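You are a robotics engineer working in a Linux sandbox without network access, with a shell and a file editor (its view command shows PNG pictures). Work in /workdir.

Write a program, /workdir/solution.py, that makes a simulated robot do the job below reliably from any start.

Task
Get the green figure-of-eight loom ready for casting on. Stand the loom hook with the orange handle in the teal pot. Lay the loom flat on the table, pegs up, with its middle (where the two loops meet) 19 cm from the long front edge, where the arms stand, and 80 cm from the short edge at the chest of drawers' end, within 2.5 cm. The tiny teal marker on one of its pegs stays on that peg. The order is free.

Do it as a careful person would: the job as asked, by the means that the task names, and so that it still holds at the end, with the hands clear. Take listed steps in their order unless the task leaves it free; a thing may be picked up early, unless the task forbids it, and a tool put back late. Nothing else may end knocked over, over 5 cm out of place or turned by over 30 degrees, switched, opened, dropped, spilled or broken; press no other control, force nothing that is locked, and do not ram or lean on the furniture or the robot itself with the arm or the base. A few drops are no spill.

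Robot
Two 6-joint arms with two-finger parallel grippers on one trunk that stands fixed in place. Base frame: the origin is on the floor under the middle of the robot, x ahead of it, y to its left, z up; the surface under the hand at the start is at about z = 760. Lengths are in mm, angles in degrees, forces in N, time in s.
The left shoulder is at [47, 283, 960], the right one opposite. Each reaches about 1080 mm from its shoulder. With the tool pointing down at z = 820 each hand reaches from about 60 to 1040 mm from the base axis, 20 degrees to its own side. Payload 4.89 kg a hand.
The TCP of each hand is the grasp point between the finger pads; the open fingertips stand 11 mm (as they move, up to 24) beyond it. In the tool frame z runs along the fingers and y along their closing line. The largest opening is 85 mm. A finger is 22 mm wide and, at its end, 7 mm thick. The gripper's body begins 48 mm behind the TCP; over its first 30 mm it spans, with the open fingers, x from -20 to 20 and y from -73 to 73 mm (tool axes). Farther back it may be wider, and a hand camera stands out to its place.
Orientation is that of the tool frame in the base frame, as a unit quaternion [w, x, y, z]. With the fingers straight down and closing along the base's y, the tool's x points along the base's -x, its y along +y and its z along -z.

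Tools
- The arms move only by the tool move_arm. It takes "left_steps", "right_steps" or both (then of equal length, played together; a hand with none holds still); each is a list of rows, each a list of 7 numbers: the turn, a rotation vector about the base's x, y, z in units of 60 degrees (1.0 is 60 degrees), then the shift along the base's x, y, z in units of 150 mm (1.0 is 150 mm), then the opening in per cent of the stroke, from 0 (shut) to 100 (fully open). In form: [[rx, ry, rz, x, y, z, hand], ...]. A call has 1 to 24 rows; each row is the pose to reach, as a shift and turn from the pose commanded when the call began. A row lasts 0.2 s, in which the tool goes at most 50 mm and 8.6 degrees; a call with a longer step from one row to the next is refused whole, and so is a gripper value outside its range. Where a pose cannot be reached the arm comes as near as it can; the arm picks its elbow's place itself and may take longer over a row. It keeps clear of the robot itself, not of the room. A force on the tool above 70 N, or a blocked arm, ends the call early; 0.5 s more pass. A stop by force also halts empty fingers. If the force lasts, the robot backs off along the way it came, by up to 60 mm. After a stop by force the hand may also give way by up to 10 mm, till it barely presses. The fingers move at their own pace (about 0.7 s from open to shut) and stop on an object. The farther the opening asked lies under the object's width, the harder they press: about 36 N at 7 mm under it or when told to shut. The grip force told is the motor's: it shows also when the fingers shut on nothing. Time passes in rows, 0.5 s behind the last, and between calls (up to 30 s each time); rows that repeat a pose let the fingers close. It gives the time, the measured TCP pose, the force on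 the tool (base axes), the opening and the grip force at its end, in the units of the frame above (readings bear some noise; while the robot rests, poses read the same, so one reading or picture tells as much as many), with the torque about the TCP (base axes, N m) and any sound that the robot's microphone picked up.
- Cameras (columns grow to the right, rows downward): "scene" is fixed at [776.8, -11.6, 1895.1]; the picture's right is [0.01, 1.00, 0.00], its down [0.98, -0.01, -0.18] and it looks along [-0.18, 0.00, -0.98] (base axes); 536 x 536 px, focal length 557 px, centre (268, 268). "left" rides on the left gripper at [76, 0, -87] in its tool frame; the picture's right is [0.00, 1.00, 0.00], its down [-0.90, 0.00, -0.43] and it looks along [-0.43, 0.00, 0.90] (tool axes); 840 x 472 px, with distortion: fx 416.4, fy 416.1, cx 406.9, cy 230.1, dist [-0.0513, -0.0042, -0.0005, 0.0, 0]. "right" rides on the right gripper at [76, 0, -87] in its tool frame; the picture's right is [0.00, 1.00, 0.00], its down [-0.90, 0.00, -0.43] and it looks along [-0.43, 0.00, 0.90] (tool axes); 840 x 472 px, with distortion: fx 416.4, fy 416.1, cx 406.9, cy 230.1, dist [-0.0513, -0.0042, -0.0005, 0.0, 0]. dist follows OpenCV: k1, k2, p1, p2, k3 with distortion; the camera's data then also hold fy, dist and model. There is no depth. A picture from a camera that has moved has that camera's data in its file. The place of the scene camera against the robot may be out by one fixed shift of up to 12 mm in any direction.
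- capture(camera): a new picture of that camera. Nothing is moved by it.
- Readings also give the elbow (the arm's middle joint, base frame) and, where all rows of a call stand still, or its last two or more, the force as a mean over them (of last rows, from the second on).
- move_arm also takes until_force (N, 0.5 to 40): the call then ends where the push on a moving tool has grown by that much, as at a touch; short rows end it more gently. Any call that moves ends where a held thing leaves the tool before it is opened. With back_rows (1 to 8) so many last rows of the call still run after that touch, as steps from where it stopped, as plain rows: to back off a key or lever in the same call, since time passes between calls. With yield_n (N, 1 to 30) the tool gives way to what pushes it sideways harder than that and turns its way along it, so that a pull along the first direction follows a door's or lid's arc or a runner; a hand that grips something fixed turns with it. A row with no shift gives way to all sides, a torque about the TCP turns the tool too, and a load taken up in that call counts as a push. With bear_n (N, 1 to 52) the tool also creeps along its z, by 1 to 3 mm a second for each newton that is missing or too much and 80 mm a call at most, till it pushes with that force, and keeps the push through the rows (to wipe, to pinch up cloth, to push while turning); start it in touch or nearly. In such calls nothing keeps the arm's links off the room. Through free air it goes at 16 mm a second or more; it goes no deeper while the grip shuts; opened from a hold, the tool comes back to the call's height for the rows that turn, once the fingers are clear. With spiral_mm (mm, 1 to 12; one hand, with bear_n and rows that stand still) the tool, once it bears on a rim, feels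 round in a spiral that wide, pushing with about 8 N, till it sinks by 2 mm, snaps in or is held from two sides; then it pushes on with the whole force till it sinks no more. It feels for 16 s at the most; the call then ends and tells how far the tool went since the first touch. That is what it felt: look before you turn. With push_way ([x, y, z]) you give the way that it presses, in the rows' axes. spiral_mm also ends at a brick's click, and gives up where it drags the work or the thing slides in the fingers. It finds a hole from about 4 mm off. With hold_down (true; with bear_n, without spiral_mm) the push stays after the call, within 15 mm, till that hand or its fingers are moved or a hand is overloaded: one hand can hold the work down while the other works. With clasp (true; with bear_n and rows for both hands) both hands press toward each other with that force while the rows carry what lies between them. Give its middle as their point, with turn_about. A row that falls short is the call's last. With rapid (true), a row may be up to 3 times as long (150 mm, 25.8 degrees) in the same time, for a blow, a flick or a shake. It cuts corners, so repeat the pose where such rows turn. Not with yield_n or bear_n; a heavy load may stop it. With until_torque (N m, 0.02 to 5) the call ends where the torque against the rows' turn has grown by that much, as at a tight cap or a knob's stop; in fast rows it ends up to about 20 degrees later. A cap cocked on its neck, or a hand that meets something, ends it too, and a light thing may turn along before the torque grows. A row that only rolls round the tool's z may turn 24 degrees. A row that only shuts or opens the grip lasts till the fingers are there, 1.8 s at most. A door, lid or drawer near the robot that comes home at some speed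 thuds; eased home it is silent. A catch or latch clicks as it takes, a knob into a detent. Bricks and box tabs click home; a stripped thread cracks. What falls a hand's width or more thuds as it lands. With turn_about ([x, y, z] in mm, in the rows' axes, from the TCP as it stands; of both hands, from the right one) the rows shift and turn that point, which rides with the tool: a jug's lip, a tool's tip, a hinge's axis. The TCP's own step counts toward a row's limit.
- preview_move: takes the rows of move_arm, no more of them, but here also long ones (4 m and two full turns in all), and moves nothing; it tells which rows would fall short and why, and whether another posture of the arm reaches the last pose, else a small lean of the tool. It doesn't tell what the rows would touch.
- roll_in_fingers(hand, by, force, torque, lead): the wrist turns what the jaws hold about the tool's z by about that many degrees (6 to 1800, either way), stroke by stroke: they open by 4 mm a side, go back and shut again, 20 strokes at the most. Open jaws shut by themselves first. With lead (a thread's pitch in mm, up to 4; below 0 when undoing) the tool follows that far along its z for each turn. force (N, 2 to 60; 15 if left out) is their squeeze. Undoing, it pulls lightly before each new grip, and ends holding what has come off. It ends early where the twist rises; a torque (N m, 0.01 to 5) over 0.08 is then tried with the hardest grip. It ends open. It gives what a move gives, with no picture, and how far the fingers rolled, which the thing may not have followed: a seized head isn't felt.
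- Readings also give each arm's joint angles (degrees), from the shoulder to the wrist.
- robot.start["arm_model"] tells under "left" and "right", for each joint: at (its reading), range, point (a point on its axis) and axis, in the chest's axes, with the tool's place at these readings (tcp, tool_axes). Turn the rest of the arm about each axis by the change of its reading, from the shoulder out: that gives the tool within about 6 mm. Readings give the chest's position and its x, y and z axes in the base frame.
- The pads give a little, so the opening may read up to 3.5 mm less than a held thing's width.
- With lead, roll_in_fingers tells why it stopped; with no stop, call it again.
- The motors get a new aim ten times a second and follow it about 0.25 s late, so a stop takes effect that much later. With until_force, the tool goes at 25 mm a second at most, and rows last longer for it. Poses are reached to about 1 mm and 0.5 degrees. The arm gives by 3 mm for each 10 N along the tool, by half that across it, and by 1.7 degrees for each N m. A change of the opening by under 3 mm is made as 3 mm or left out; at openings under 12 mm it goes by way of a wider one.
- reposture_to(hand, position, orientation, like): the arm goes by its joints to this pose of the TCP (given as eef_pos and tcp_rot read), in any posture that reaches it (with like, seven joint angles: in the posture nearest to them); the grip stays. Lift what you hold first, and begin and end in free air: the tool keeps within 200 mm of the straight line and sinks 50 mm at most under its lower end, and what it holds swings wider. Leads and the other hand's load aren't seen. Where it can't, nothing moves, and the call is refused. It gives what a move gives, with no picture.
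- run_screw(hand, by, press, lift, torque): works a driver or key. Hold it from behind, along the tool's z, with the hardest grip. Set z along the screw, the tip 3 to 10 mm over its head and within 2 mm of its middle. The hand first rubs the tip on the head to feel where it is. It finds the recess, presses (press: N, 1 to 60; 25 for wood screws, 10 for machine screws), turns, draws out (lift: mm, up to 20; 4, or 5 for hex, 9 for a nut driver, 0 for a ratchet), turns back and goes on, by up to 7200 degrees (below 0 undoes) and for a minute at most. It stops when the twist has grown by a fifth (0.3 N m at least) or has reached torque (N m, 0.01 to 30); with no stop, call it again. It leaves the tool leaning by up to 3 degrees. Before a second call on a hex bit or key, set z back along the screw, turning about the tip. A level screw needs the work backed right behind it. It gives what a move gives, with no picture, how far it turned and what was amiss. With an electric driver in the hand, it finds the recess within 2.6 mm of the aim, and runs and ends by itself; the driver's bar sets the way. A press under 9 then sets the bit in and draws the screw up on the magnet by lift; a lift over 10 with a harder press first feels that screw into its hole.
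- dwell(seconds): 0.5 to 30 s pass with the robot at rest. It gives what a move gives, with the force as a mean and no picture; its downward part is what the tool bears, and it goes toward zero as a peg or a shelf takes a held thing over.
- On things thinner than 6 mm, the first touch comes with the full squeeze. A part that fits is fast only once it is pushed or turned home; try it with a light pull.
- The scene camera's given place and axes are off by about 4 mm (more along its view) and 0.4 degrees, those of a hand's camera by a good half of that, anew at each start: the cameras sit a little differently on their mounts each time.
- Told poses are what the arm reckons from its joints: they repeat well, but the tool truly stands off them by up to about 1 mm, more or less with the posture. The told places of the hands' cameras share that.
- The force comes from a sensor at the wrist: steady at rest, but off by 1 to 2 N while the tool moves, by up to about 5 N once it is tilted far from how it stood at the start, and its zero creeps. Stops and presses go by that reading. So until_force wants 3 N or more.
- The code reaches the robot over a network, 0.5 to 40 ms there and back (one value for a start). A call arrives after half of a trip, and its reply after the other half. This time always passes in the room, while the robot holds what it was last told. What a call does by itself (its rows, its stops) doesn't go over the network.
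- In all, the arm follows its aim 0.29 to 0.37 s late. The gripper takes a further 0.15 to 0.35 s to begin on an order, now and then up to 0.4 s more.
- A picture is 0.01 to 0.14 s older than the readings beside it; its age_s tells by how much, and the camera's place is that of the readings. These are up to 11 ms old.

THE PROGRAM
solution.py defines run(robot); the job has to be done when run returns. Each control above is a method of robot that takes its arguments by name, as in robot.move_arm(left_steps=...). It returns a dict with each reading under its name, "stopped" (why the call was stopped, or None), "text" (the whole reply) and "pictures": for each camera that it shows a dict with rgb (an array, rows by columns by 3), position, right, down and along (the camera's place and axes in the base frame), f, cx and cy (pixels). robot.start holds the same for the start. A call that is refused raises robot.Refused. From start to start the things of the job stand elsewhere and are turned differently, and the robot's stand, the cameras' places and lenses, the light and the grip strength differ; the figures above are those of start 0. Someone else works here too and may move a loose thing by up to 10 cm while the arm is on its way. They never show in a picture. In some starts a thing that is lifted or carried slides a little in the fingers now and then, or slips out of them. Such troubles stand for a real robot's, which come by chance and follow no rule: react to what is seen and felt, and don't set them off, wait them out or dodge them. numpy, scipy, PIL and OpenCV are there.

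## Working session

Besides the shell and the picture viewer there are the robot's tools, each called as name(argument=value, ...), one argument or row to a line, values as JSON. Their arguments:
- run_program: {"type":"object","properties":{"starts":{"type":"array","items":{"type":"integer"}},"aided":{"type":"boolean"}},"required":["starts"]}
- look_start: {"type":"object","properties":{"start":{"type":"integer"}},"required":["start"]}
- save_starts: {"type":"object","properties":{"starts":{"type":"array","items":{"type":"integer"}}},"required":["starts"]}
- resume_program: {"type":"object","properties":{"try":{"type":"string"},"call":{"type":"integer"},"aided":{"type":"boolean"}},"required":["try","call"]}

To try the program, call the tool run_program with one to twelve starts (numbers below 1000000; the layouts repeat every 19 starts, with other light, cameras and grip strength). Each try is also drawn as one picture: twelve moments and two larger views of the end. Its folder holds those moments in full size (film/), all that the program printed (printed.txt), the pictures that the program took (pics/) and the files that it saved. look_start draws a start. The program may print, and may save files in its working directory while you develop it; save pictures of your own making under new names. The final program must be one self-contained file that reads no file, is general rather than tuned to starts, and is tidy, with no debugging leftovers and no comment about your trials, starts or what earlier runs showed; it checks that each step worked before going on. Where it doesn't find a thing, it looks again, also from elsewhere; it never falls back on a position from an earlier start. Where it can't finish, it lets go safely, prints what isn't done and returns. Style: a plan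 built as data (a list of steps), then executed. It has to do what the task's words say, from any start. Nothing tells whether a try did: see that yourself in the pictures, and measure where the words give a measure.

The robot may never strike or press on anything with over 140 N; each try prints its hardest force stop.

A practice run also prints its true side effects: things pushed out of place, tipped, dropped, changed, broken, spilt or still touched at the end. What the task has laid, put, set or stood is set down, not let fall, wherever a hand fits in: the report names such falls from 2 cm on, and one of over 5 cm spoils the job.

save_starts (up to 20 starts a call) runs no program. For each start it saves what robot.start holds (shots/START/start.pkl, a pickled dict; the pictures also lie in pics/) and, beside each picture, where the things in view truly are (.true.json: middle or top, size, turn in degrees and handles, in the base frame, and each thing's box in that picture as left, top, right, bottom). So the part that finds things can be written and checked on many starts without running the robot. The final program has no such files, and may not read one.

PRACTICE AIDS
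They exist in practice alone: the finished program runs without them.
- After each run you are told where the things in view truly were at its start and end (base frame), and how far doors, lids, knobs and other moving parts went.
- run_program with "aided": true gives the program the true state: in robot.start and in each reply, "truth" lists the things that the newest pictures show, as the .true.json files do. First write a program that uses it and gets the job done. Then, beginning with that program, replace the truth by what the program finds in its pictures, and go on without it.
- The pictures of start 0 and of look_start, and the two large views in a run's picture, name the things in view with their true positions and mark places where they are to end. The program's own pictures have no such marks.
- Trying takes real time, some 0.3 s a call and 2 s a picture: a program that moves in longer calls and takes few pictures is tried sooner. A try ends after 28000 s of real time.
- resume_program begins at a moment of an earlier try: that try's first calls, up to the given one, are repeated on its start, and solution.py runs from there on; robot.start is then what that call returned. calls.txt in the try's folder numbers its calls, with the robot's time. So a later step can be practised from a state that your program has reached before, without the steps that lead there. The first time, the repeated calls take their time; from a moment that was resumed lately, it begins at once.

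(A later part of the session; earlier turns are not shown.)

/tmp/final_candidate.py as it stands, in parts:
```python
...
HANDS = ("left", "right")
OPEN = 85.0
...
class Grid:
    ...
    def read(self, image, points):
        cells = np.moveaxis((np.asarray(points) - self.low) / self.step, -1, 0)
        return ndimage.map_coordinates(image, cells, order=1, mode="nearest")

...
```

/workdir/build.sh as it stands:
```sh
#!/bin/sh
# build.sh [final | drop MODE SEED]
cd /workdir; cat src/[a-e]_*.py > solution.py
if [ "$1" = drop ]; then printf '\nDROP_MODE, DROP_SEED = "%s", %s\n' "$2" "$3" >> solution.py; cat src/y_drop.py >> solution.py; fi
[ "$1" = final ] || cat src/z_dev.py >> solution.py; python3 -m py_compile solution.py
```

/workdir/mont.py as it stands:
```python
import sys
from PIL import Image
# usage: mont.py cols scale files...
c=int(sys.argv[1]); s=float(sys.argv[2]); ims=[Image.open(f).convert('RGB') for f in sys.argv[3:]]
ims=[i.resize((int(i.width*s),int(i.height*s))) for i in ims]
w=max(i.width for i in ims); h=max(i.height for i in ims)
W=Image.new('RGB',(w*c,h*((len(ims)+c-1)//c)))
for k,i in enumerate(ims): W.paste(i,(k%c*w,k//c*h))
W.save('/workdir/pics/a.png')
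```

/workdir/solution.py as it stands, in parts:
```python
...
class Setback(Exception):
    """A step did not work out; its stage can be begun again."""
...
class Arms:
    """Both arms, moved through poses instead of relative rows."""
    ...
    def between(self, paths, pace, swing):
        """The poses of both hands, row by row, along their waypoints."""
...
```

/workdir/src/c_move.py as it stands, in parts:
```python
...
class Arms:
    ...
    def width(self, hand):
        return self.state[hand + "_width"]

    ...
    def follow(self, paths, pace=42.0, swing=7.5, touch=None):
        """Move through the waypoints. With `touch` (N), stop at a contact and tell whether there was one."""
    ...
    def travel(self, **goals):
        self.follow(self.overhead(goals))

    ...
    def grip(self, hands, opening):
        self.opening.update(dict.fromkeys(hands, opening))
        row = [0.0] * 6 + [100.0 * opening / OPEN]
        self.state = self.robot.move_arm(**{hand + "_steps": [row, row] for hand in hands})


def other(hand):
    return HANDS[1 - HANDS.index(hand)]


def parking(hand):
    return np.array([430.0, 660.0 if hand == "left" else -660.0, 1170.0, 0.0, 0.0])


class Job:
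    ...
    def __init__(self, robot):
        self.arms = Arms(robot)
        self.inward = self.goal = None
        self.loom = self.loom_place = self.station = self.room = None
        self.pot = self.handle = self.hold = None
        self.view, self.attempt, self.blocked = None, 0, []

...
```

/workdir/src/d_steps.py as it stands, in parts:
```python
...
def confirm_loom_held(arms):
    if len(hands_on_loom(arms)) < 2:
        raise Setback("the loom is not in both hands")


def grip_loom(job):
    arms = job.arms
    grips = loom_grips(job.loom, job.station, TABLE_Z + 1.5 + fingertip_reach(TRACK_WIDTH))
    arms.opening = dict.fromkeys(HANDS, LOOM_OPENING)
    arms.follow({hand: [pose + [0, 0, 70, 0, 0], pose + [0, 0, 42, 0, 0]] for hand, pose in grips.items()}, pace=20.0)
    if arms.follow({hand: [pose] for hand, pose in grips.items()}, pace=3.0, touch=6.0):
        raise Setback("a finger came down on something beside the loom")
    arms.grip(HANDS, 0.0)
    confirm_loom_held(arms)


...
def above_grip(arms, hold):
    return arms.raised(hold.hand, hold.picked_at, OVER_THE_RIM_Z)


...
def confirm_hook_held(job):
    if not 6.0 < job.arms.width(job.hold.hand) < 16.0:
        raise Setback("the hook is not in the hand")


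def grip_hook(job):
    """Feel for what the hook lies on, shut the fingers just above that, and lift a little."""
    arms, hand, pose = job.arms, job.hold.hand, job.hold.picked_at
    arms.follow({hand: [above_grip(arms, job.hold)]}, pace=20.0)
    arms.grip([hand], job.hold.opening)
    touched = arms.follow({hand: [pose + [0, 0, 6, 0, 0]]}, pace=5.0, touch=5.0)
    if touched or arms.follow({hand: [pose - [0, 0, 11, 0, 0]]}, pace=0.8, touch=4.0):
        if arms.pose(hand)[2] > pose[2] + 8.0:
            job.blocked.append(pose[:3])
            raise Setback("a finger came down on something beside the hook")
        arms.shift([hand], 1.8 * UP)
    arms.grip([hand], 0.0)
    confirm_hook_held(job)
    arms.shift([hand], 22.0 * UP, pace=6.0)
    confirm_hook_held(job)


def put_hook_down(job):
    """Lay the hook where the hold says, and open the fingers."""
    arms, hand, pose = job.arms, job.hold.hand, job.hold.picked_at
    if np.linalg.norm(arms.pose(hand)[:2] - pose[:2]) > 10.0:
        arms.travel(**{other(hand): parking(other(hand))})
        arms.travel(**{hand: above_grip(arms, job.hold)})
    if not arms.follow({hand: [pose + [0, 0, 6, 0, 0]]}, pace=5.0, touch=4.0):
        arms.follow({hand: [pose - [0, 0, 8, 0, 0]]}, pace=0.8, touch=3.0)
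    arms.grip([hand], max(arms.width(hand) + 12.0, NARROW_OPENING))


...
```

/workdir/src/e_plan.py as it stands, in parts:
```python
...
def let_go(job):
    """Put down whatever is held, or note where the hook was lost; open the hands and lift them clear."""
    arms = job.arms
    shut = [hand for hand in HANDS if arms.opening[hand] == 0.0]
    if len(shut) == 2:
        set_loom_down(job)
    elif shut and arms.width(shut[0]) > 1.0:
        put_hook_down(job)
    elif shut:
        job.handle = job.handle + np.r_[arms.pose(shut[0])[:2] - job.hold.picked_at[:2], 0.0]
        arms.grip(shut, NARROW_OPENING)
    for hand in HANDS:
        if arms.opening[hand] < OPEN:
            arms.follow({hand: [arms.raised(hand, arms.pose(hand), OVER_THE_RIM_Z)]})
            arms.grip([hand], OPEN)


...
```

View /workdir/pics/a.png

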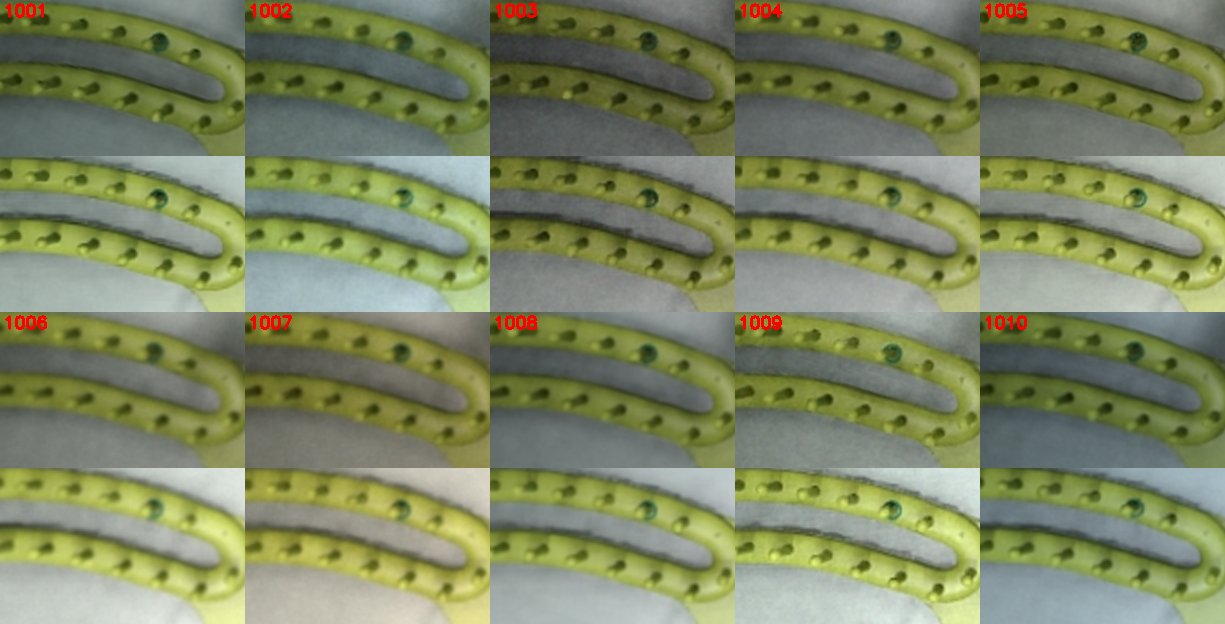

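View /workdir/runs/023_start1004/film.png

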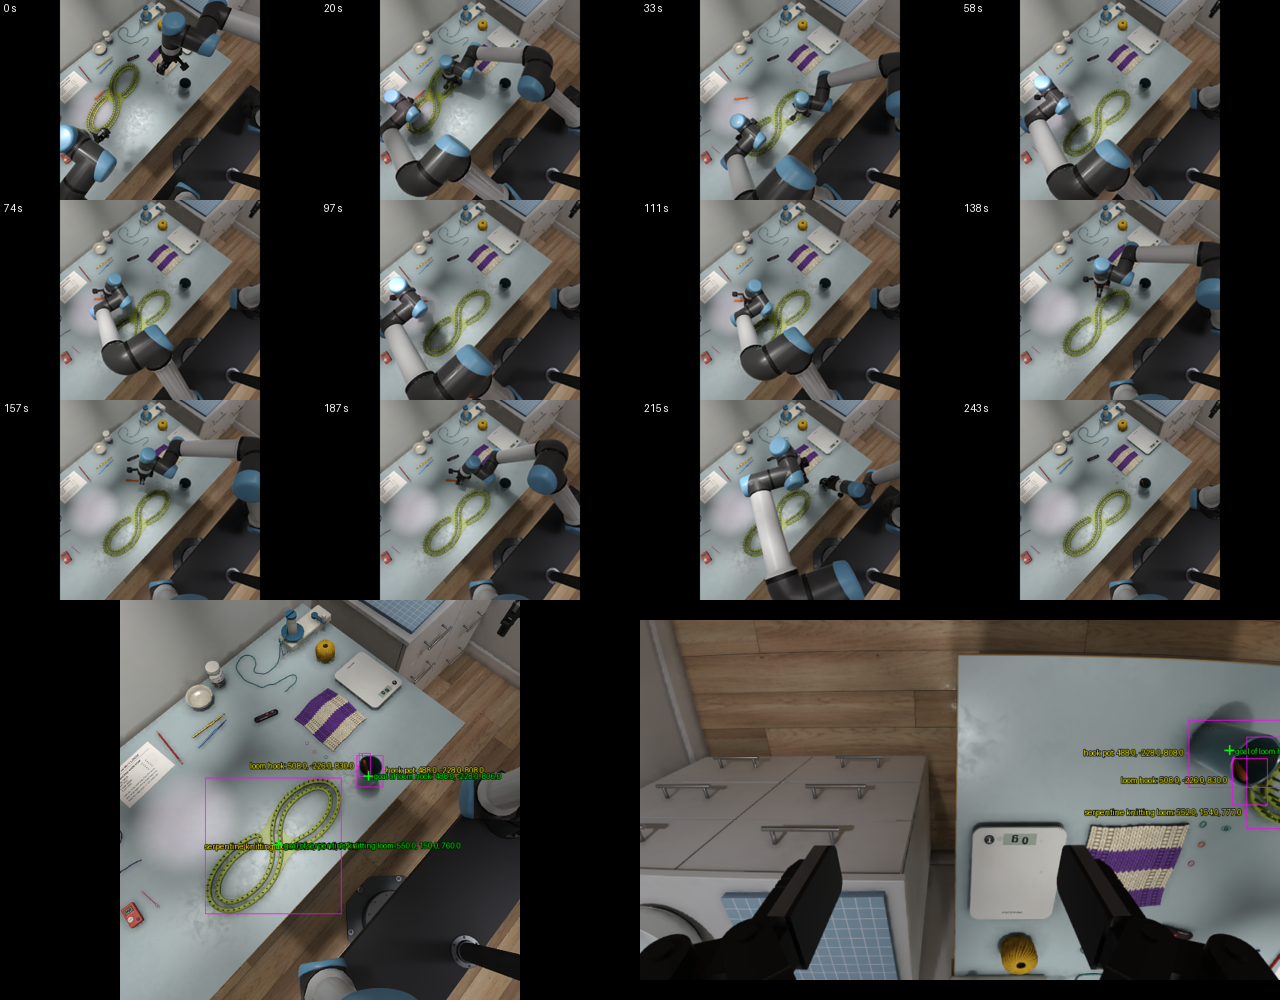

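run_program(
  starts=[1011,1012,1013,1014,1015,1016,1017,1018,1019,1020],
)

```text
start 1011: the program ran to its end; ended at 187 s after 107 calls; force stops 0; side effects: none; picture: runs/024_start1011/film.png
truly, at the start (base frame, mm): loom hook middle [830.0, 136.0, 766.0], turned -90.0 degrees; hook pot middle [502.0, -321.0, 808.0], turned 156.0 degrees; serpentine knitting loom middle [742.0, 99.0, 777.0], turned -90.0 degrees; craft table front top [440.0, 100.0, 760.0], turned -90.0 degrees; ring stitch marker middle [595.0, -235.0, 761.0], turned -90.0 degrees; ring stitch marker middle [640.0, -222.0, 761.0], turned -60.0 degrees; coil stitch marker middle [605.0, -184.0, 761.0], turned -90.0 degrees; oval stitch marker middle [604.0, -183.0, 761.0], turned -93.0 degrees; ring stitch marker middle [685.0, -228.0, 761.0], turned -30.0 degrees; knitted swatch middle [693.0, -363.0, 765.0], its own corners [[590.0, -268.0, 765.0], [592.0, -455.0, 765.0], [790.0, -453.0, 765.0], [787.0, -266.0, 765.0]], 100% lying open; spot key middle [865.0, -229.0, 773.0], slid to -0.0 (shut 0.0, open 1.0); lamp key middle [872.0, -208.0, 773.0], slid to -0.0 (shut 0.0, open 1.0); lamp remote middle [873.0, -203.0, 766.0], turned -110.0 degrees
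truly, at the end (base frame, mm): loom hook middle [509.0, -339.0, 829.0], turned -80.0 degrees; hook pot middle [502.0, -321.0, 808.0], turned 156.0 degrees; serpentine knitting loom middle [504.0, 106.0, 777.0], turned -107.0 degrees; craft table front top [440.0, 100.0, 760.0], turned -90.0 degrees; yarn scale tare button middle [614.0, -640.0, 779.0], slid to -0.0 (shut 0.0, open 2.0)
truly, parts that move: spot key slides from 0 (shut) to 1 (open) mm: -0 at the start, -0 to -0 on the way, -0 at the end; lamp key slides from 0 (shut) to 1 (open) mm: -0 at the start, -0 to -0 on the way, -0 at the end; yarn scale tare button slides from 0 (shut) to 2 (open) mm: -0 at the start, -0 to -0 on the way, -0 at the end; reset key slides from 0 (shut) to 1 (open) mm: -0 at the start, -0 to -0 on the way, -0 at the end; count key slides from 0 (shut) to 1 (open) mm: -0 at the start, -0 to -0 on the way, -0 at the end
lay the loom in its place: a move was stopped: stopped in row 10 (left hand): the held thing left the tool; the commanded pose is now the measured one
lay the loom in its place: a move was stopped: stopped in row 9 (right hand): the held thing left the tool; the commanded pose is now the measured one
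lay the loom in its place: a move was stopped: stopped in row 13 (right hand): the held thing left the tool; the commanded pose is now the measured one
Done.

start 1012: the program ran to its end; ended at 219 s after 135 calls; force stops 0; side effects: none; picture: runs/024_start1012/film.png
truly, at the start (base frame, mm): loom hook middle [880.0, 186.0, 766.0], turned -90.0 degrees; hook pot middle [568.0, -374.0, 808.0], turned -154.0 degrees; serpentine knitting loom middle [792.0, 149.0, 777.0], turned -90.0 degrees; craft table front top [490.0, 150.0, 760.0], turned -90.0 degrees; ring stitch marker middle [645.0, -185.0, 761.0], turned -90.0 degrees; ring stitch marker middle [690.0, -172.0, 761.0], turned -60.0 degrees; coil stitch marker middle [655.0, -134.0, 761.0], turned -90.0 degrees; oval stitch marker middle [654.0, -133.0, 761.0], turned -93.0 degrees; ring stitch marker middle [735.0, -178.0, 761.0], turned -30.0 degrees; knitted swatch middle [743.0, -313.0, 765.0], its own corners [[640.0, -218.0, 765.0], [642.0, -405.0, 765.0], [840.0, -403.0, 765.0], [837.0, -216.0, 765.0]], 100% lying open; yarn needle middle [708.0, 555.0, 762.0], turned 6.0 degrees; reset key middle [685.0, 611.0, 777.0], slid to -0.0 (shut 0.0, open 1.0); count key middle [700.0, 628.0, 777.0], slid to -0.0 (shut 0.0, open 1.0); row counter middle [710.0, 620.0, 768.0], turned -97.0 degrees; coil stitch marker middle [738.0, 65.0, 772.0], turned -90.0 degrees; spot key middle [915.0, -179.0, 773.0], slid to -0.0 (shut 0.0, open 1.0)
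truly, at the end (base frame, mm): loom hook middle [575.0, -393.0, 829.0], turned -78.0 degrees; hook pot middle [568.0, -374.0, 808.0], turned -154.0 degrees; serpentine knitting loom middle [550.0, 148.0, 777.0], turned -107.0 degrees; craft table front top [490.0, 150.0, 760.0], turned -90.0 degrees
truly, parts that move: reset key slides from 0 (shut) to 1 (open) mm: -0 at the start, -0 to -0 on the way, -0 at the end; count key slides from 0 (shut) to 1 (open) mm: -0 at the start, -0 to -0 on the way, -0 at the end; spot key slides from 0 (shut) to 1 (open) mm: -0 at the start, -0 to -0 on the way, -0 at the end; yarn scale tare button slides from 0 (shut) to 2 (open) mm: -0 at the start, -0 to -0 on the way, -0 at the end; lamp key slides from 0 (shut) to 1 (open) mm: -0 at the start, -0 to -0 on the way, -0 at the end
lay the loom in its place: a move was stopped: stopped in row 7 (right hand): the held thing left the tool; the commanded pose is now the measured one
lay the loom in its place: a move was stopped: stopped in row 7 (right hand): the held thing left the tool; the commanded pose is now the measured one
stand the hook in the pot: a move was stopped: stopped in row 12 (left hand): the held thing left the tool; the commanded pose is now the measured one
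Done.

start 1013: the program ran to its end; ended at 117 s after 69 calls; force stops 0; side effects: none; picture: runs/024_start1013/film.png
truly, at the start (base frame, mm): loom hook middle [830.0, 136.0, 766.0], turned -90.0 degrees; hook pot middle [515.0, -230.0, 808.0], turned 101.0 degrees; serpentine knitting loom middle [742.0, 100.0, 777.0], turned -90.0 degrees; craft table front top [440.0, 100.0, 760.0], turned -90.0 degrees; coil stitch marker middle [605.0, -183.0, 761.0], turned -90.0 degrees; oval stitch marker middle [604.0, -183.0, 761.0], turned -93.0 degrees; ring stitch marker middle [595.0, -235.0, 761.0], turned -90.0 degrees; ring stitch marker middle [640.0, -222.0, 761.0], turned -60.0 degrees; ring stitch marker middle [685.0, -228.0, 761.0], turned -30.0 degrees; knitted swatch middle [694.0, -363.0, 765.0], its own corners [[590.0, -268.0, 765.0], [592.0, -455.0, 765.0], [790.0, -453.0, 765.0], [787.0, -266.0, 765.0]], 100% lying open
truly, at the end (base frame, mm): loom hook middle [520.0, -247.0, 829.0], turned -80.0 degrees; hook pot middle [515.0, -230.0, 808.0], turned 101.0 degrees; serpentine knitting loom middle [504.0, 99.0, 777.0], turned -94.0 degrees; craft table front top [440.0, 100.0, 760.0], turned -90.0 degrees; yarn scale tare button middle [614.0, -640.0, 779.0], slid to -0.0 (shut 0.0, open 2.0)
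truly, parts that move: yarn scale tare button slides from 0 (shut) to 2 (open) mm: -0 at the start, -0 to -0 on the way, -0 at the end; count key slides from 0 (shut) to 1 (open) mm: -0 at the start, -0 to -0 on the way, -0 at the end; spot key slides from 0 (shut) to 1 (open) mm: -0 at the start, -0 to -0 on the way, -0 at the end; lamp key slides from 0 (shut) to 1 (open) mm: -0 at the start, -0 to -0 on the way, -0 at the end; reset key slides from 0 (shut) to 1 (open) mm: -0 at the start, -0 to -0 on the way, -0 at the end
Done.

start 1014: the program ran to its end; ended at 166 s after 89 calls; force stops 0; side effects: none; picture: runs/024_start1014/film.png
truly, at the start (base frame, mm): loom hook middle [830.0, 186.0, 766.0], turned -90.0 degrees; hook pot middle [374.0, -194.0, 808.0], turned -43.0 degrees; serpentine knitting loom middle [742.0, 149.0, 777.0], turned -90.0 degrees; craft table front top [440.0, 150.0, 760.0], turned -90.0 degrees; coil stitch marker middle [605.0, -134.0, 761.0], turned -90.0 degrees; oval stitch marker middle [604.0, -133.0, 761.0], turned -93.0 degrees; ring stitch marker middle [595.0, -185.0, 761.0], turned -90.0 degrees; ring stitch marker middle [640.0, -172.0, 761.0], turned -60.0 degrees; ring stitch marker middle [685.0, -178.0, 761.0], turned -30.0 degrees; knitted swatch middle [693.0, -313.0, 765.0], its own corners [[590.0, -218.0, 765.0], [592.0, -405.0, 765.0], [790.0, -403.0, 765.0], [787.0, -216.0, 765.0]], 100% lying open; yarn needle middle [658.0, 555.0, 762.0], turned 6.0 degrees
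truly, at the end (base frame, mm): loom hook middle [379.0, -213.0, 830.0], turned -84.0 degrees; hook pot middle [374.0, -194.0, 808.0], turned -43.0 degrees; serpentine knitting loom middle [505.0, 150.0, 777.0], turned -108.0 degrees; craft table front top [440.0, 150.0, 760.0], turned -90.0 degrees; yarn scale tare button middle [614.0, -590.0, 779.0], slid to -0.0 (shut 0.0, open 2.0); reset key middle [635.0, 611.0, 777.0], slid to -0.0 (shut 0.0, open 1.0)
truly, parts that move: yarn scale tare button slides from 0 (shut) to 2 (open) mm: -0 at the start, -0 to -0 on the way, -0 at the end; spot key slides from 0 (shut) to 1 (open) mm: -0 at the start, -0 to -0 on the way, -0 at the end; lamp key slides from 0 (shut) to 1 (open) mm: -0 at the start, -0 to -0 on the way, -0 at the end; reset key slides from 0 (shut) to 1 (open) mm: -0 at the start, -0 to -0 on the way, -0 at the end; count key slides from 0 (shut) to 1 (open) mm: -0 at the start, -0 to -0 on the way, -0 at the end
lay the loom in its place: a move was stopped: stopped in row 22 (right hand): the held thing left the tool; the commanded pose is now the measured one
Done.

start 1015: the program crashed; ended at 59 s after 38 calls; force stops 0; side effects: loom is still touched; picture: runs/024_start1015/film.png
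truly, at the start (base frame, mm): loom hook middle [830.0, 136.0, 766.0], turned -90.0 degrees; hook pot middle [396.0, -354.0, 808.0], turned 119.0 degrees; serpentine knitting loom middle [742.0, 99.0, 777.0], turned -90.0 degrees; craft table front top [440.0, 100.0, 760.0], turned -90.0 degrees; ring stitch marker middle [595.0, -235.0, 761.0], turned -90.0 degrees; coil stitch marker middle [605.0, -184.0, 761.0], turned -90.0 degrees; oval stitch marker middle [604.0, -183.0, 761.0], turned -93.0 degrees; yarn needle middle [658.0, 505.0, 762.0], turned 6.0 degrees; ring stitch marker middle [640.0, -222.0, 761.0], turned -60.0 degrees; ring stitch marker middle [685.0, -228.0, 761.0], turned -30.0 degrees
truly, at the end (base frame, mm): loom hook middle [799.0, 143.0, 765.0], turned -120.0 degrees; hook pot middle [396.0, -354.0, 808.0], turned 119.0 degrees; serpentine knitting loom middle [646.0, 122.0, 777.0], turned -98.0 degrees; craft table front top [440.0, 100.0, 760.0], turned -90.0 degrees; coil stitch marker middle [580.0, 46.0, 772.0], turned -105.0 degrees; lamp remote middle [873.0, -203.0, 766.0], turned -110.0 degrees; knitted swatch middle [693.0, -363.0, 765.0], its own corners [[590.0, -268.0, 765.0], [592.0, -455.0, 765.0], [790.0, -453.0, 765.0], [787.0, -266.0, 765.0]], 100% lying open; pattern sheet middle [1035.0, 270.0, 760.0], its own corners [[954.0, 369.0, 760.0], [969.0, 160.0, 760.0], [1116.0, 170.0, 760.0], [1102.0, 380.0, 760.0]], 100% lying open; crochet hook middle [966.0, -16.0, 763.0], turned -85.0 degrees; pencil middle [1035.0, 130.0, 764.0], turned -6.0 degrees; crochet hook middle [1001.0, -28.0, 764.0], turned -94.0 degrees; working yarn middle [971.0, 576.0, 767.0]
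truly, parts that move: yarn scale tare button slides from 0 (shut) to 2 (open) mm: -0 at the start, -0 to -0 on the way, -0 at the end; count key slides from 0 (shut) to 1 (open) mm: -0 at the start, -0 to -0 on the way, -0 at the end; spot key slides from 0 (shut) to 1 (open) mm: -0 at the start, -0 to -0 on the way, -0 at the end; lamp key slides from 0 (shut) to 1 (open) mm: -0 at the start, -0 to -0 on the way, -0 at the end; reset key slides from 0 (shut) to 1 (open) mm: -0 at the start, -0 to -0 on the way, -0 at the end
lay the loom in its place: a move was stopped: stopped in row 7 (left hand): the held thing left the tool; the commanded pose is now the measured one
lay the loom in its place: a move was stopped: stopped in row 7 (left hand): the held thing left the tool; the commanded pose is now the measured one
lay the loom in its place: a move was stopped: stopped in row 2 (right hand): the held thing left the tool; the commanded pose is now the measured one
Traceback (most recent call last):
  File "solution.py", line 1094, in run
    undone = list(itertools.dropwhile(lambda stage: carry_out(job, stage), PLAN))
  File "solution.py", line 1094, in <lambda>
    undone = list(itertools.dropwhile(lambda stage: carry_out(job, stage), PLAN))
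                                                    ~~~~~~~~~^^^^^^^^^^^^
  File "solution.py", line 1081, in carry_out
    let_go(job)
    ~~~~~~^^^^^
  File "solution.py", line 1045, in let_go
    put_hook_down(job)
    ~~~~~~~~~~~~~^^^^^
  File "solution.py", line 858, in put_hook_down
    arms, hand, pose = job.arms, job.hold.hand, job.hold.picked_at
                                 ^^^^^^^^^^^^^
AttributeError: 'NoneType' object has no attribute 'hand'

start 1016: the program ran to its end; ended at 116 s after 69 calls; force stops 0; side effects: none; picture: runs/024_start1016/film.png
truly, at the start (base frame, mm): loom hook middle [880.0, 186.0, 766.0], turned -90.0 degrees; hook pot middle [548.0, -415.0, 808.0], turned 114.0 degrees; serpentine knitting loom middle [792.0, 149.0, 777.0], turned -90.0 degrees; craft table front top [490.0, 150.0, 760.0], turned -90.0 degrees; ring stitch marker middle [645.0, -185.0, 761.0], turned -90.0 degrees; ring stitch marker middle [690.0, -172.0, 761.0], turned -60.0 degrees; coil stitch marker middle [655.0, -134.0, 761.0], turned -90.0 degrees; oval stitch marker middle [654.0, -133.0, 761.0], turned -93.0 degrees; knitted swatch middle [743.0, -313.0, 765.0], its own corners [[640.0, -218.0, 765.0], [642.0, -405.0, 765.0], [840.0, -403.0, 765.0], [837.0, -216.0, 765.0]], 100% lying open; ring stitch marker middle [735.0, -178.0, 761.0], turned -30.0 degrees
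truly, at the end (base frame, mm): loom hook middle [550.0, -435.0, 829.0], turned -91.0 degrees; hook pot middle [548.0, -415.0, 808.0], turned 114.0 degrees; serpentine knitting loom middle [549.0, 147.0, 777.0], turned -107.0 degrees; craft table front top [490.0, 150.0, 760.0], turned -90.0 degrees
truly, parts that move: yarn scale tare button slides from 0 (shut) to 2 (open) mm: -0 at the start, -0 to -0 on the way, -0 at the end; spot key slides from 0 (shut) to 1 (open) mm: -0 at the start, -0 to -0 on the way, -0 at the end; lamp key slides from 0 (shut) to 1 (open) mm: -0 at the start, -0 to -0 on the way, -0 at the end; reset key slides from 0 (shut) to 1 (open) mm: -0 at the start, -0 to -0 on the way, -0 at the end; count key slides from 0 (shut) to 1 (open) mm: -0 at the start, -0 to -0 on the way, -0 at the end
Done.

start 1017: the program ran to its end; ended at 193 s after 113 calls; force stops 0; side effects: none; picture: runs/024_start1017/film.png
truly, at the start (base frame, mm): loom hook middle [780.0, 136.0, 766.0], turned -90.0 degrees; hook pot middle [358.0, -439.0, 808.0], turned -104.0 degrees; serpentine knitting loom middle [692.0, 100.0, 777.0], turned -90.0 degrees; craft table front top [390.0, 100.0, 760.0], turned -90.0 degrees; knitted swatch middle [644.0, -363.0, 765.0], its own corners [[540.0, -268.0, 765.0], [542.0, -455.0, 765.0], [740.0, -453.0, 765.0], [737.0, -266.0, 765.0]], 100% lying open; ring stitch marker middle [635.0, -228.0, 761.0], turned -30.0 degrees; yarn needle middle [608.0, 505.0, 762.0], turned 6.0 degrees; ring stitch marker middle [590.0, -222.0, 761.0], turned -60.0 degrees; ring stitch marker middle [545.0, -235.0, 761.0], turned -90.0 degrees; coil stitch marker middle [638.0, 15.0, 772.0], turned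 -90.0 degrees; coil stitch marker middle [555.0, -183.0, 761.0], turned -90.0 degrees; oval stitch marker middle [554.0, -183.0, 761.0], turned -93.0 degrees; reset key middle [585.0, 562.0, 777.0], slid to -0.0 (shut 0.0, open 1.0); count key middle [600.0, 578.0, 777.0], slid to -0.0 (shut 0.0, open 1.0); row counter middle [610.0, 570.0, 768.0], turned -97.0 degrees; spot key middle [815.0, -229.0, 773.0], slid to -0.0 (shut 0.0, open 1.0)
truly, at the end (base frame, mm): loom hook middle [360.0, -459.0, 830.0], turned -91.0 degrees; hook pot middle [358.0, -439.0, 808.0], turned -104.0 degrees; serpentine knitting loom middle [447.0, 103.0, 777.0], turned -107.0 degrees; craft table front top [390.0, 100.0, 760.0], turned -90.0 degrees; yarn scale tare button middle [564.0, -640.0, 779.0], slid to -0.0 (shut 0.0, open 2.0); reset key middle [585.0, 562.0, 777.0], slid to -0.0 (shut 0.0, open 1.0); count key middle [600.0, 578.0, 777.0], slid to -0.0 (shut 0.0, open 1.0)
truly, parts that move: reset key slides from 0 (shut) to 1 (open) mm: -0 at the start, -0 to -0 on the way, -0 at the end; count key slides from 0 (shut) to 1 (open) mm: -0 at the start, -0 to -0 on the way, -0 at the end; spot key slides from 0 (shut) to 1 (open) mm: -0 at the start, -0 to -0 on the way, -0 at the end; yarn scale tare button slides from 0 (shut) to 2 (open) mm: -0 at the start, -0 to -0 on the way, -0 at the end; lamp key slides from 0 (shut) to 1 (open) mm: -0 at the start, -0 to -0 on the way, -0 at the end
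lay the loom in its place: a move was stopped: stopped in row 21 (left hand): the held thing left the tool; the commanded pose is now the measured one
lay the loom in its place: a move was stopped: stopped in row 7 (right hand): the held thing left the tool; the commanded pose is now the measured one
Done.

start 1018: the program ran to its end; ended at 191 s after 111 calls; force stops 0; side effects: none; picture: runs/024_start1018/film.png
truly, at the start (base frame, mm): loom hook middle [780.0, 186.0, 766.0], turned -90.0 degrees; hook pot middle [384.0, -410.0, 808.0], turned 159.0 degrees; serpentine knitting loom middle [692.0, 150.0, 777.0], turned -90.0 degrees; craft table front top [390.0, 150.0, 760.0], turned -90.0 degrees; ring stitch marker middle [545.0, -185.0, 761.0], turned -90.0 degrees; coil stitch marker middle [555.0, -133.0, 761.0], turned -90.0 degrees; oval stitch marker middle [554.0, -133.0, 761.0], turned -93.0 degrees; ring stitch marker middle [590.0, -172.0, 761.0], turned -60.0 degrees; ring stitch marker middle [635.0, -178.0, 761.0], turned -30.0 degrees; knitted swatch middle [644.0, -313.0, 765.0], its own corners [[540.0, -218.0, 765.0], [542.0, -405.0, 765.0], [740.0, -403.0, 765.0], [737.0, -216.0, 765.0]], 100% lying open; spot key middle [815.0, -179.0, 773.0], slid to -0.0 (shut 0.0, open 1.0); lamp key middle [823.0, -158.0, 773.0], slid to -0.0 (shut 0.0, open 1.0); lamp remote middle [823.0, -153.0, 766.0], turned -110.0 degrees
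truly, at the end (base frame, mm): loom hook middle [382.0, -431.0, 830.0], turned -89.0 degrees; hook pot middle [384.0, -410.0, 808.0], turned 159.0 degrees; serpentine knitting loom middle [452.0, 147.0, 777.0], turned -107.0 degrees; craft table front top [390.0, 150.0, 760.0], turned -90.0 degrees; yarn scale tare button middle [564.0, -590.0, 779.0], slid to -0.0 (shut 0.0, open 2.0); reset key middle [585.0, 612.0, 777.0], slid to -0.0 (shut 0.0, open 1.0); count key middle [600.0, 628.0, 777.0], slid to -0.0 (shut 0.0, open 1.0); row counter middle [610.0, 620.0, 768.0], turned -97.0 degrees
truly, parts that move: spot key slides from 0 (shut) to 1 (open) mm: -0 at the start, -0 to -0 on the way, -0 at the end; lamp key slides from 0 (shut) to 1 (open) mm: -0 at the start, -0 to -0 on the way, -0 at the end; yarn scale tare button slides from 0 (shut) to 2 (open) mm: -0 at the start, -0 to -0 on the way, -0 at the end; reset key slides from 0 (shut) to 1 (open) mm: -0 at the start, -0 to -0 on the way, -0 at the end; count key slides from 0 (shut) to 1 (open) mm: -0 at the start, -0 to -0 on the way, -0 at the end
lay the loom in its place: a move was stopped: stopped in row 7 (right hand): the held thing left the tool; the commanded pose is now the measured one
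lay the loom in its place: a move was stopped: stopped in row 7 (left hand): the held thing left the tool; the commanded pose is now the measured one
Done.

start 1019: the program ran to its end; ended at 130 s after 73 calls; force stops 0; side effects: none; picture: runs/024_start1019/film.png
truly, at the start (base frame, mm): loom hook middle [830.0, 186.0, 766.0], turned -90.0 degrees; hook pot middle [406.0, -241.0, 808.0], turned 42.0 degrees; serpentine knitting loom middle [742.0, 149.0, 777.0], turned -90.0 degrees; craft table front top [440.0, 150.0, 760.0], turned -90.0 degrees; ring stitch marker middle [595.0, -185.0, 761.0], turned -90.0 degrees; coil stitch marker middle [605.0, -134.0, 761.0], turned -90.0 degrees; oval stitch marker middle [604.0, -133.0, 761.0], turned -93.0 degrees; ring stitch marker middle [640.0, -172.0, 761.0], turned -60.0 degrees; ring stitch marker middle [685.0, -178.0, 761.0], turned -30.0 degrees; knitted swatch middle [693.0, -313.0, 765.0], its own corners [[590.0, -218.0, 765.0], [592.0, -405.0, 765.0], [790.0, -403.0, 765.0], [787.0, -216.0, 765.0]], 100% lying open
truly, at the end (base frame, mm): loom hook middle [405.0, -262.0, 830.0], turned -86.0 degrees; hook pot middle [406.0, -241.0, 808.0], turned 42.0 degrees; serpentine knitting loom middle [501.0, 154.0, 777.0], turned -107.0 degrees; craft table front top [440.0, 150.0, 760.0], turned -90.0 degrees; yarn scale tare button middle [614.0, -590.0, 779.0], slid to -0.0 (shut 0.0, open 2.0); reset key middle [635.0, 611.0, 777.0], slid to -0.0 (shut 0.0, open 1.0)
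truly, parts that move: yarn scale tare button slides from 0 (shut) to 2 (open) mm: -0 at the start, -0 to -0 on the way, -0 at the end; spot key slides from 0 (shut) to 1 (open) mm: -0 at the start, -0 to -0 on the way, -0 at the end; lamp key slides from 0 (shut) to 1 (open) mm: -0 at the start, -0 to -0 on the way, -0 at the end; reset key slides from 0 (shut) to 1 (open) mm: -0 at the start, -0 to -0 on the way, -0 at the end; count key slides from 0 (shut) to 1 (open) mm: -0 at the start, -0 to -0 on the way, -0 at the end
Done.

start 1020: the program ran to its end; ended at 394 s after 276 calls; force stops 0; side effects: none; picture: runs/024_start1020/film.png
truly, at the start (base frame, mm): loom hook middle [830.0, 136.0, 766.0], turned -90.0 degrees; hook pot middle [362.0, -343.0, 808.0], turned 171.0 degrees; serpentine knitting loom middle [742.0, 99.0, 777.0], turned -90.0 degrees; craft table front top [440.0, 100.0, 760.0], turned -90.0 degrees; ring stitch marker middle [595.0, -235.0, 761.0], turned -90.0 degrees; ring stitch marker middle [640.0, -222.0, 761.0], turned -60.0 degrees; coil stitch marker middle [605.0, -184.0, 761.0], turned -90.0 degrees; oval stitch marker middle [604.0, -183.0, 761.0], turned -93.0 degrees; yarn needle middle [658.0, 505.0, 762.0], turned 6.0 degrees; ring stitch marker middle [685.0, -228.0, 761.0], turned -30.0 degrees; knitted swatch middle [693.0, -363.0, 765.0], its own corners [[590.0, -268.0, 765.0], [592.0, -455.0, 765.0], [790.0, -453.0, 765.0], [787.0, -266.0, 765.0]], 100% lying open; reset key middle [635.0, 561.0, 777.0], slid to -0.0 (shut 0.0, open 1.0)
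truly, at the end (base frame, mm): loom hook middle [377.0, -356.0, 829.0], turned -57.0 degrees; hook pot middle [362.0, -343.0, 808.0], turned 171.0 degrees; serpentine knitting loom middle [500.0, 99.0, 777.0], turned -107.0 degrees; craft table front top [440.0, 100.0, 760.0], turned -90.0 degrees; yarn scale tare button middle [614.0, -640.0, 779.0], slid to -0.0 (shut 0.0, open 2.0)
truly, parts that move: reset key slides from 0 (shut) to 1 (open) mm: -0 at the start, -0 to -0 on the way, -0 at the end; yarn scale tare button slides from 0 (shut) to 2 (open) mm: -0 at the start, -0 to -0 on the way, -0 at the end; spot key slides from 0 (shut) to 1 (open) mm: -0 at the start, -0 to -0 on the way, -0 at the end; lamp key slides from 0 (shut) to 1 (open) mm: -0 at the start, -0 to -0 on the way, -0 at the end; count key slides from 0 (shut) to 1 (open) mm: -0 at the start, -0 to -0 on the way, -0 at the end
lay the loom in its place: a move was stopped: stopped in row 6 (right hand): the held thing left the tool; the commanded pose is now the measured one
lay the loom in its place: a move was stopped: stopped in row 8 (left hand): the held thing left the tool; the commanded pose is now the measured one
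stand the hook in the pot: a move was stopped: stopped in row 6 (left hand): the held thing left the tool; the commanded pose is now the measured one
stand the hook in the pot: the hook is not in the hand
stand the hook in the pot: a move was stopped: stopped in row 5 (right hand): the held thing left the tool; the commanded pose is now the measured one
stand the hook in the pot: a move was stopped: stopped in row 22 (right hand): the held thing left the tool; the commanded pose is now the measured one
stand the hook in the pot: a move was stopped: stopped in row 4 (right hand): the held thing left the tool; the commanded pose is now the measured one
stand the hook in the pot: a move was stopped: stopped in row 4 (right hand): the held thing left the tool; the commanded pose is now the measured one
Done.
```

```bash
cd /workdir && python3 - <<'EOF'
def sub(path, old, new):
    s = open(path).read()
    assert s.count(old) == 1, (path, old, s.count(old))
    open(path, "w").write(s.replace(old, new))
C, D, E = "src/c_move.py", "src/d_steps.py", "src/e_plan.py"
sub(C, "        self.pot = self.handle = self.hold = None\n", "        self.pot = self.handle = self.hold = self.put_down = None\n")
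sub(D, '''    arms.grip(HANDS, 0.0)
    confirm_loom_held(arms)
''', '''    job.put_down = set_loom_down
    arms.grip(HANDS, 0.0)
    confirm_loom_held(arms)
''')
sub(D, '''    arms.grip([hand], 0.0)
    confirm_hook_held(job)
''', '''    job.put_down = put_hook_down
    arms.grip([hand], 0.0)
    confirm_hook_held(job)
''')
sub(D, '''    """Lay the hook where the hold says, and open the fingers."""
    arms, hand, pose = job.arms, job.hold.hand, job.hold.picked_at
    if np.linalg.norm(arms.pose(hand)[:2] - pose[:2]) > 10.0:
        arms.travel(**{other(hand): parking(other(hand))})
        arms.travel(**{hand: above_grip(arms, job.hold)})
    if not arms.follow({hand: [pose + [0, 0, 6, 0, 0]]}, pace=5.0, touch=4.0):
        arms.follow({hand: [pose - [0, 0, 8, 0, 0]]}, pace=0.8, touch=3.0)
''', '''    """Lay the hook where the hold says, or note where it was lost; then open the fingers."""
    arms, hand, pose = job.arms, job.hold.hand, job.hold.picked_at
    carried = arms.pose(hand)[:2] - pose[:2]
    if arms.width(hand) < 1.0:
        job.handle = job.handle + np.r_[carried, 0.0]
    else:
        if np.linalg.norm(carried) > 10.0:
            arms.travel(**{other(hand): parking(other(hand))})
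            arms.travel(**{hand: above_grip(arms, job.hold)})
        if not arms.follow({hand: [pose + [0, 0, 6, 0, 0]]}, pace=5.0, touch=4.0):
            arms.follow({hand: [pose - [0, 0, 8, 0, 0]]}, pace=0.8, touch=3.0)
''')
s = open(E).read()
a, b = s.index('    """Put down whatever is held'), s.index("    for hand in HANDS:\n        if arms.opening[hand] < OPEN")
s = s[:a] + '''    """Put down what the fingers were last shut on; lift the hands clear and open them."""
    arms = job.arms
    if 0.0 in arms.opening.values():
        job.put_down(job)
''' + s[b:]
open(E, "w").write(s)
EOF
./build.sh; cat runs/024_start1020/calls.txt | head -3; ls runs/024_start1020/pics | grep png | tr '\n' ' ' | cut -c1-1200
```

```text
1 2.3 s move_arm
2 2.3 s capture
3 2.4 s capture
000_left.png 000_right.png 000_scene.png 002_left.png 003_right.png 007_left.png 009_left.png 010_right.png 014_left.png 015_right.png 031_left.png 033_left.png 034_right.png 038_left.png 039_right.png 055_left.png 057_left.png 058_right.png 062_left.png 063_right.png 078_left.png 081_right.png 085_left.png 091_left.png 093_left.png 113_right.png 116_left.png 122_left.png 124_left.png 140_right.png 144_left.png 151_right.png 154_right.png 174_right.png 177_right.png 183_right.png 185_right.png 206_right.png 209_right.png 215_right.png 217_right.png 235_right.png 238_right.png 244_right.png 246_right.png 263_right.png 267_right.png 273_right.png 275_right.png 296_left.png 301_left.png 310_right.png 313_left.png 
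```

run_program(
  starts=[1015,1020],
)

```text
start 1015: the program ran to its end; ended at 162 s after 92 calls; force stops 0; side effects: none; picture: runs/025_start1015/film.png
truly, at the start (base frame, mm): loom hook middle [830.0, 136.0, 766.0], turned -90.0 degrees; hook pot middle [396.0, -354.0, 808.0], turned 119.0 degrees; serpentine knitting loom middle [742.0, 99.0, 777.0], turned -90.0 degrees; craft table front top [440.0, 100.0, 760.0], turned -90.0 degrees; ring stitch marker middle [595.0, -235.0, 761.0], turned -90.0 degrees; coil stitch marker middle [605.0, -184.0, 761.0], turned -90.0 degrees; oval stitch marker middle [604.0, -183.0, 761.0], turned -93.0 degrees; yarn needle middle [658.0, 505.0, 762.0], turned 6.0 degrees; ring stitch marker middle [640.0, -222.0, 761.0], turned -60.0 degrees; ring stitch marker middle [685.0, -228.0, 761.0], turned -30.0 degrees
truly, at the end (base frame, mm): loom hook middle [399.0, -374.0, 830.0], turned -87.0 degrees; hook pot middle [396.0, -354.0, 808.0], turned 119.0 degrees; serpentine knitting loom middle [502.0, 99.0, 777.0], turned -107.0 degrees; craft table front top [440.0, 100.0, 760.0], turned -90.0 degrees; yarn scale tare button middle [614.0, -640.0, 779.0], slid to -0.0 (shut 0.0, open 2.0)
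truly, parts that move: yarn scale tare button slides from 0 (shut) to 2 (open) mm: -0 at the start, -0 to -0 on the way, -0 at the end; count key slides from 0 (shut) to 1 (open) mm: -0 at the start, -0 to -0 on the way, -0 at the end; spot key slides from 0 (shut) to 1 (open) mm: -0 at the start, -0 to -0 on the way, -0 at the end; lamp key slides from 0 (shut) to 1 (open) mm: -0 at the start, -0 to -0 on the way, -0 at the end; reset key slides from 0 (shut) to 1 (open) mm: -0 at the start, -0 to -0 on the way, -0 at the end
lay the loom in its place: a move was stopped: stopped in row 11 (left hand): the held thing left the tool; the commanded pose is now the measured one
Done.

start 1020: the program ran to its end; ended at 199 s after 125 calls; force stops 0; side effects: none; picture: runs/025_start1020/film.png
truly, at the start (base frame, mm): loom hook middle [830.0, 136.0, 766.0], turned -90.0 degrees; hook pot middle [362.0, -343.0, 808.0], turned 171.0 degrees; serpentine knitting loom middle [742.0, 99.0, 777.0], turned -90.0 degrees; craft table front top [440.0, 100.0, 760.0], turned -90.0 degrees; ring stitch marker middle [595.0, -235.0, 761.0], turned -90.0 degrees; ring stitch marker middle [640.0, -222.0, 761.0], turned -60.0 degrees; coil stitch marker middle [605.0, -184.0, 761.0], turned -90.0 degrees; oval stitch marker middle [604.0, -183.0, 761.0], turned -93.0 degrees; yarn needle middle [658.0, 505.0, 762.0], turned 6.0 degrees; ring stitch marker middle [685.0, -228.0, 761.0], turned -30.0 degrees; knitted swatch middle [693.0, -363.0, 765.0], its own corners [[590.0, -268.0, 765.0], [592.0, -455.0, 765.0], [790.0, -453.0, 765.0], [787.0, -266.0, 765.0]], 100% lying open; reset key middle [635.0, 561.0, 777.0], slid to -0.0 (shut 0.0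, open 1.0)
truly, at the end (base frame, mm): loom hook middle [366.0, -364.0, 830.0], turned -90.0 degrees; hook pot middle [362.0, -343.0, 808.0], turned 171.0 degrees; serpentine knitting loom middle [500.0, 99.0, 777.0], turned -108.0 degrees; craft table front top [440.0, 100.0, 760.0], turned -90.0 degrees; yarn scale tare button middle [614.0, -640.0, 779.0], slid to -0.0 (shut 0.0, open 2.0)
truly, parts that move: reset key slides from 0 (shut) to 1 (open) mm: -0 at the start, -0 to -0 on the way, -0 at the end; yarn scale tare button slides from 0 (shut) to 2 (open) mm: -0 at the start, -0 to -0 on the way, -0 at the end; spot key slides from 0 (shut) to 1 (open) mm: -0 at the start, -0 to -0 on the way, -0 at the end; lamp key slides from 0 (shut) to 1 (open) mm: -0 at the start, -0 to -0 on the way, -0 at the end; count key slides from 0 (shut) to 1 (open) mm: -0 at the start, -0 to -0 on the way, -0 at the end
stand the hook in the pot: a move was stopped: stopped in row 8 (left hand): the held thing left the tool; the commanded pose is now the measured one
stand the hook in the pot: the hook is not in the hand
Done.
```

```bash
cd /workdir && P=runs/024_start1020/pics; python3 mont.py 3 0.5 $P/124_left.png $P/154_right.png $P/185_right.png $P/217_right.png $P/246_right.png $P/275_right.png
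cat > src/x_chaos.py <<'EOF'


# ================= development: cut moves short at random =================
import inspect, time
_rng, _follow, _cuts = np.random.default_rng(time.time_ns() % 2**32), Arms.follow, {}
def _chaos(self, paths, pace=42.0, swing=7.5, touch=None):
    stack = [f.function for f in inspect.stack()]
    step = next(n for n in stack[1:] if n not in ("travel", "shift", "search"))
    odds = {"set_loom_down": 0.5, "carry_loom": 0.4, "put_hook_down": 0.3, "lower_hook": 0.25, "release_hook": 0.2, "carry_hook": 0.3, "aim_at_pot": 0.12, "grip_hook": 0.1, "grip_loom": 0.1}.get(step, 0.03)
    if sum(_cuts.values()) < 7 and _cuts.get(step, 0) < (2 if step == "set_loom_down" else 1) and _rng.random() < odds:
        _cuts[step] = _cuts.get(step, 0) + 1
        poses = self.between(paths, pace, swing); n = max(int(_rng.uniform(0.2, 0.9) * len(poses)), 1)
        _follow(self, {h: list(poses[:n, i]) for i, h in enumerate(paths)}, pace * 1.1, swing * 1.05, touch)
        raise Setback("CUT " + step)
    return _follow(self, paths, pace, swing, touch)
Arms.follow = _chaos
EOF
./build.sh; cat src/x_chaos.py >> solution.py; python3 -m py_compile solution.py && echo ok
```

```text
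ok
```

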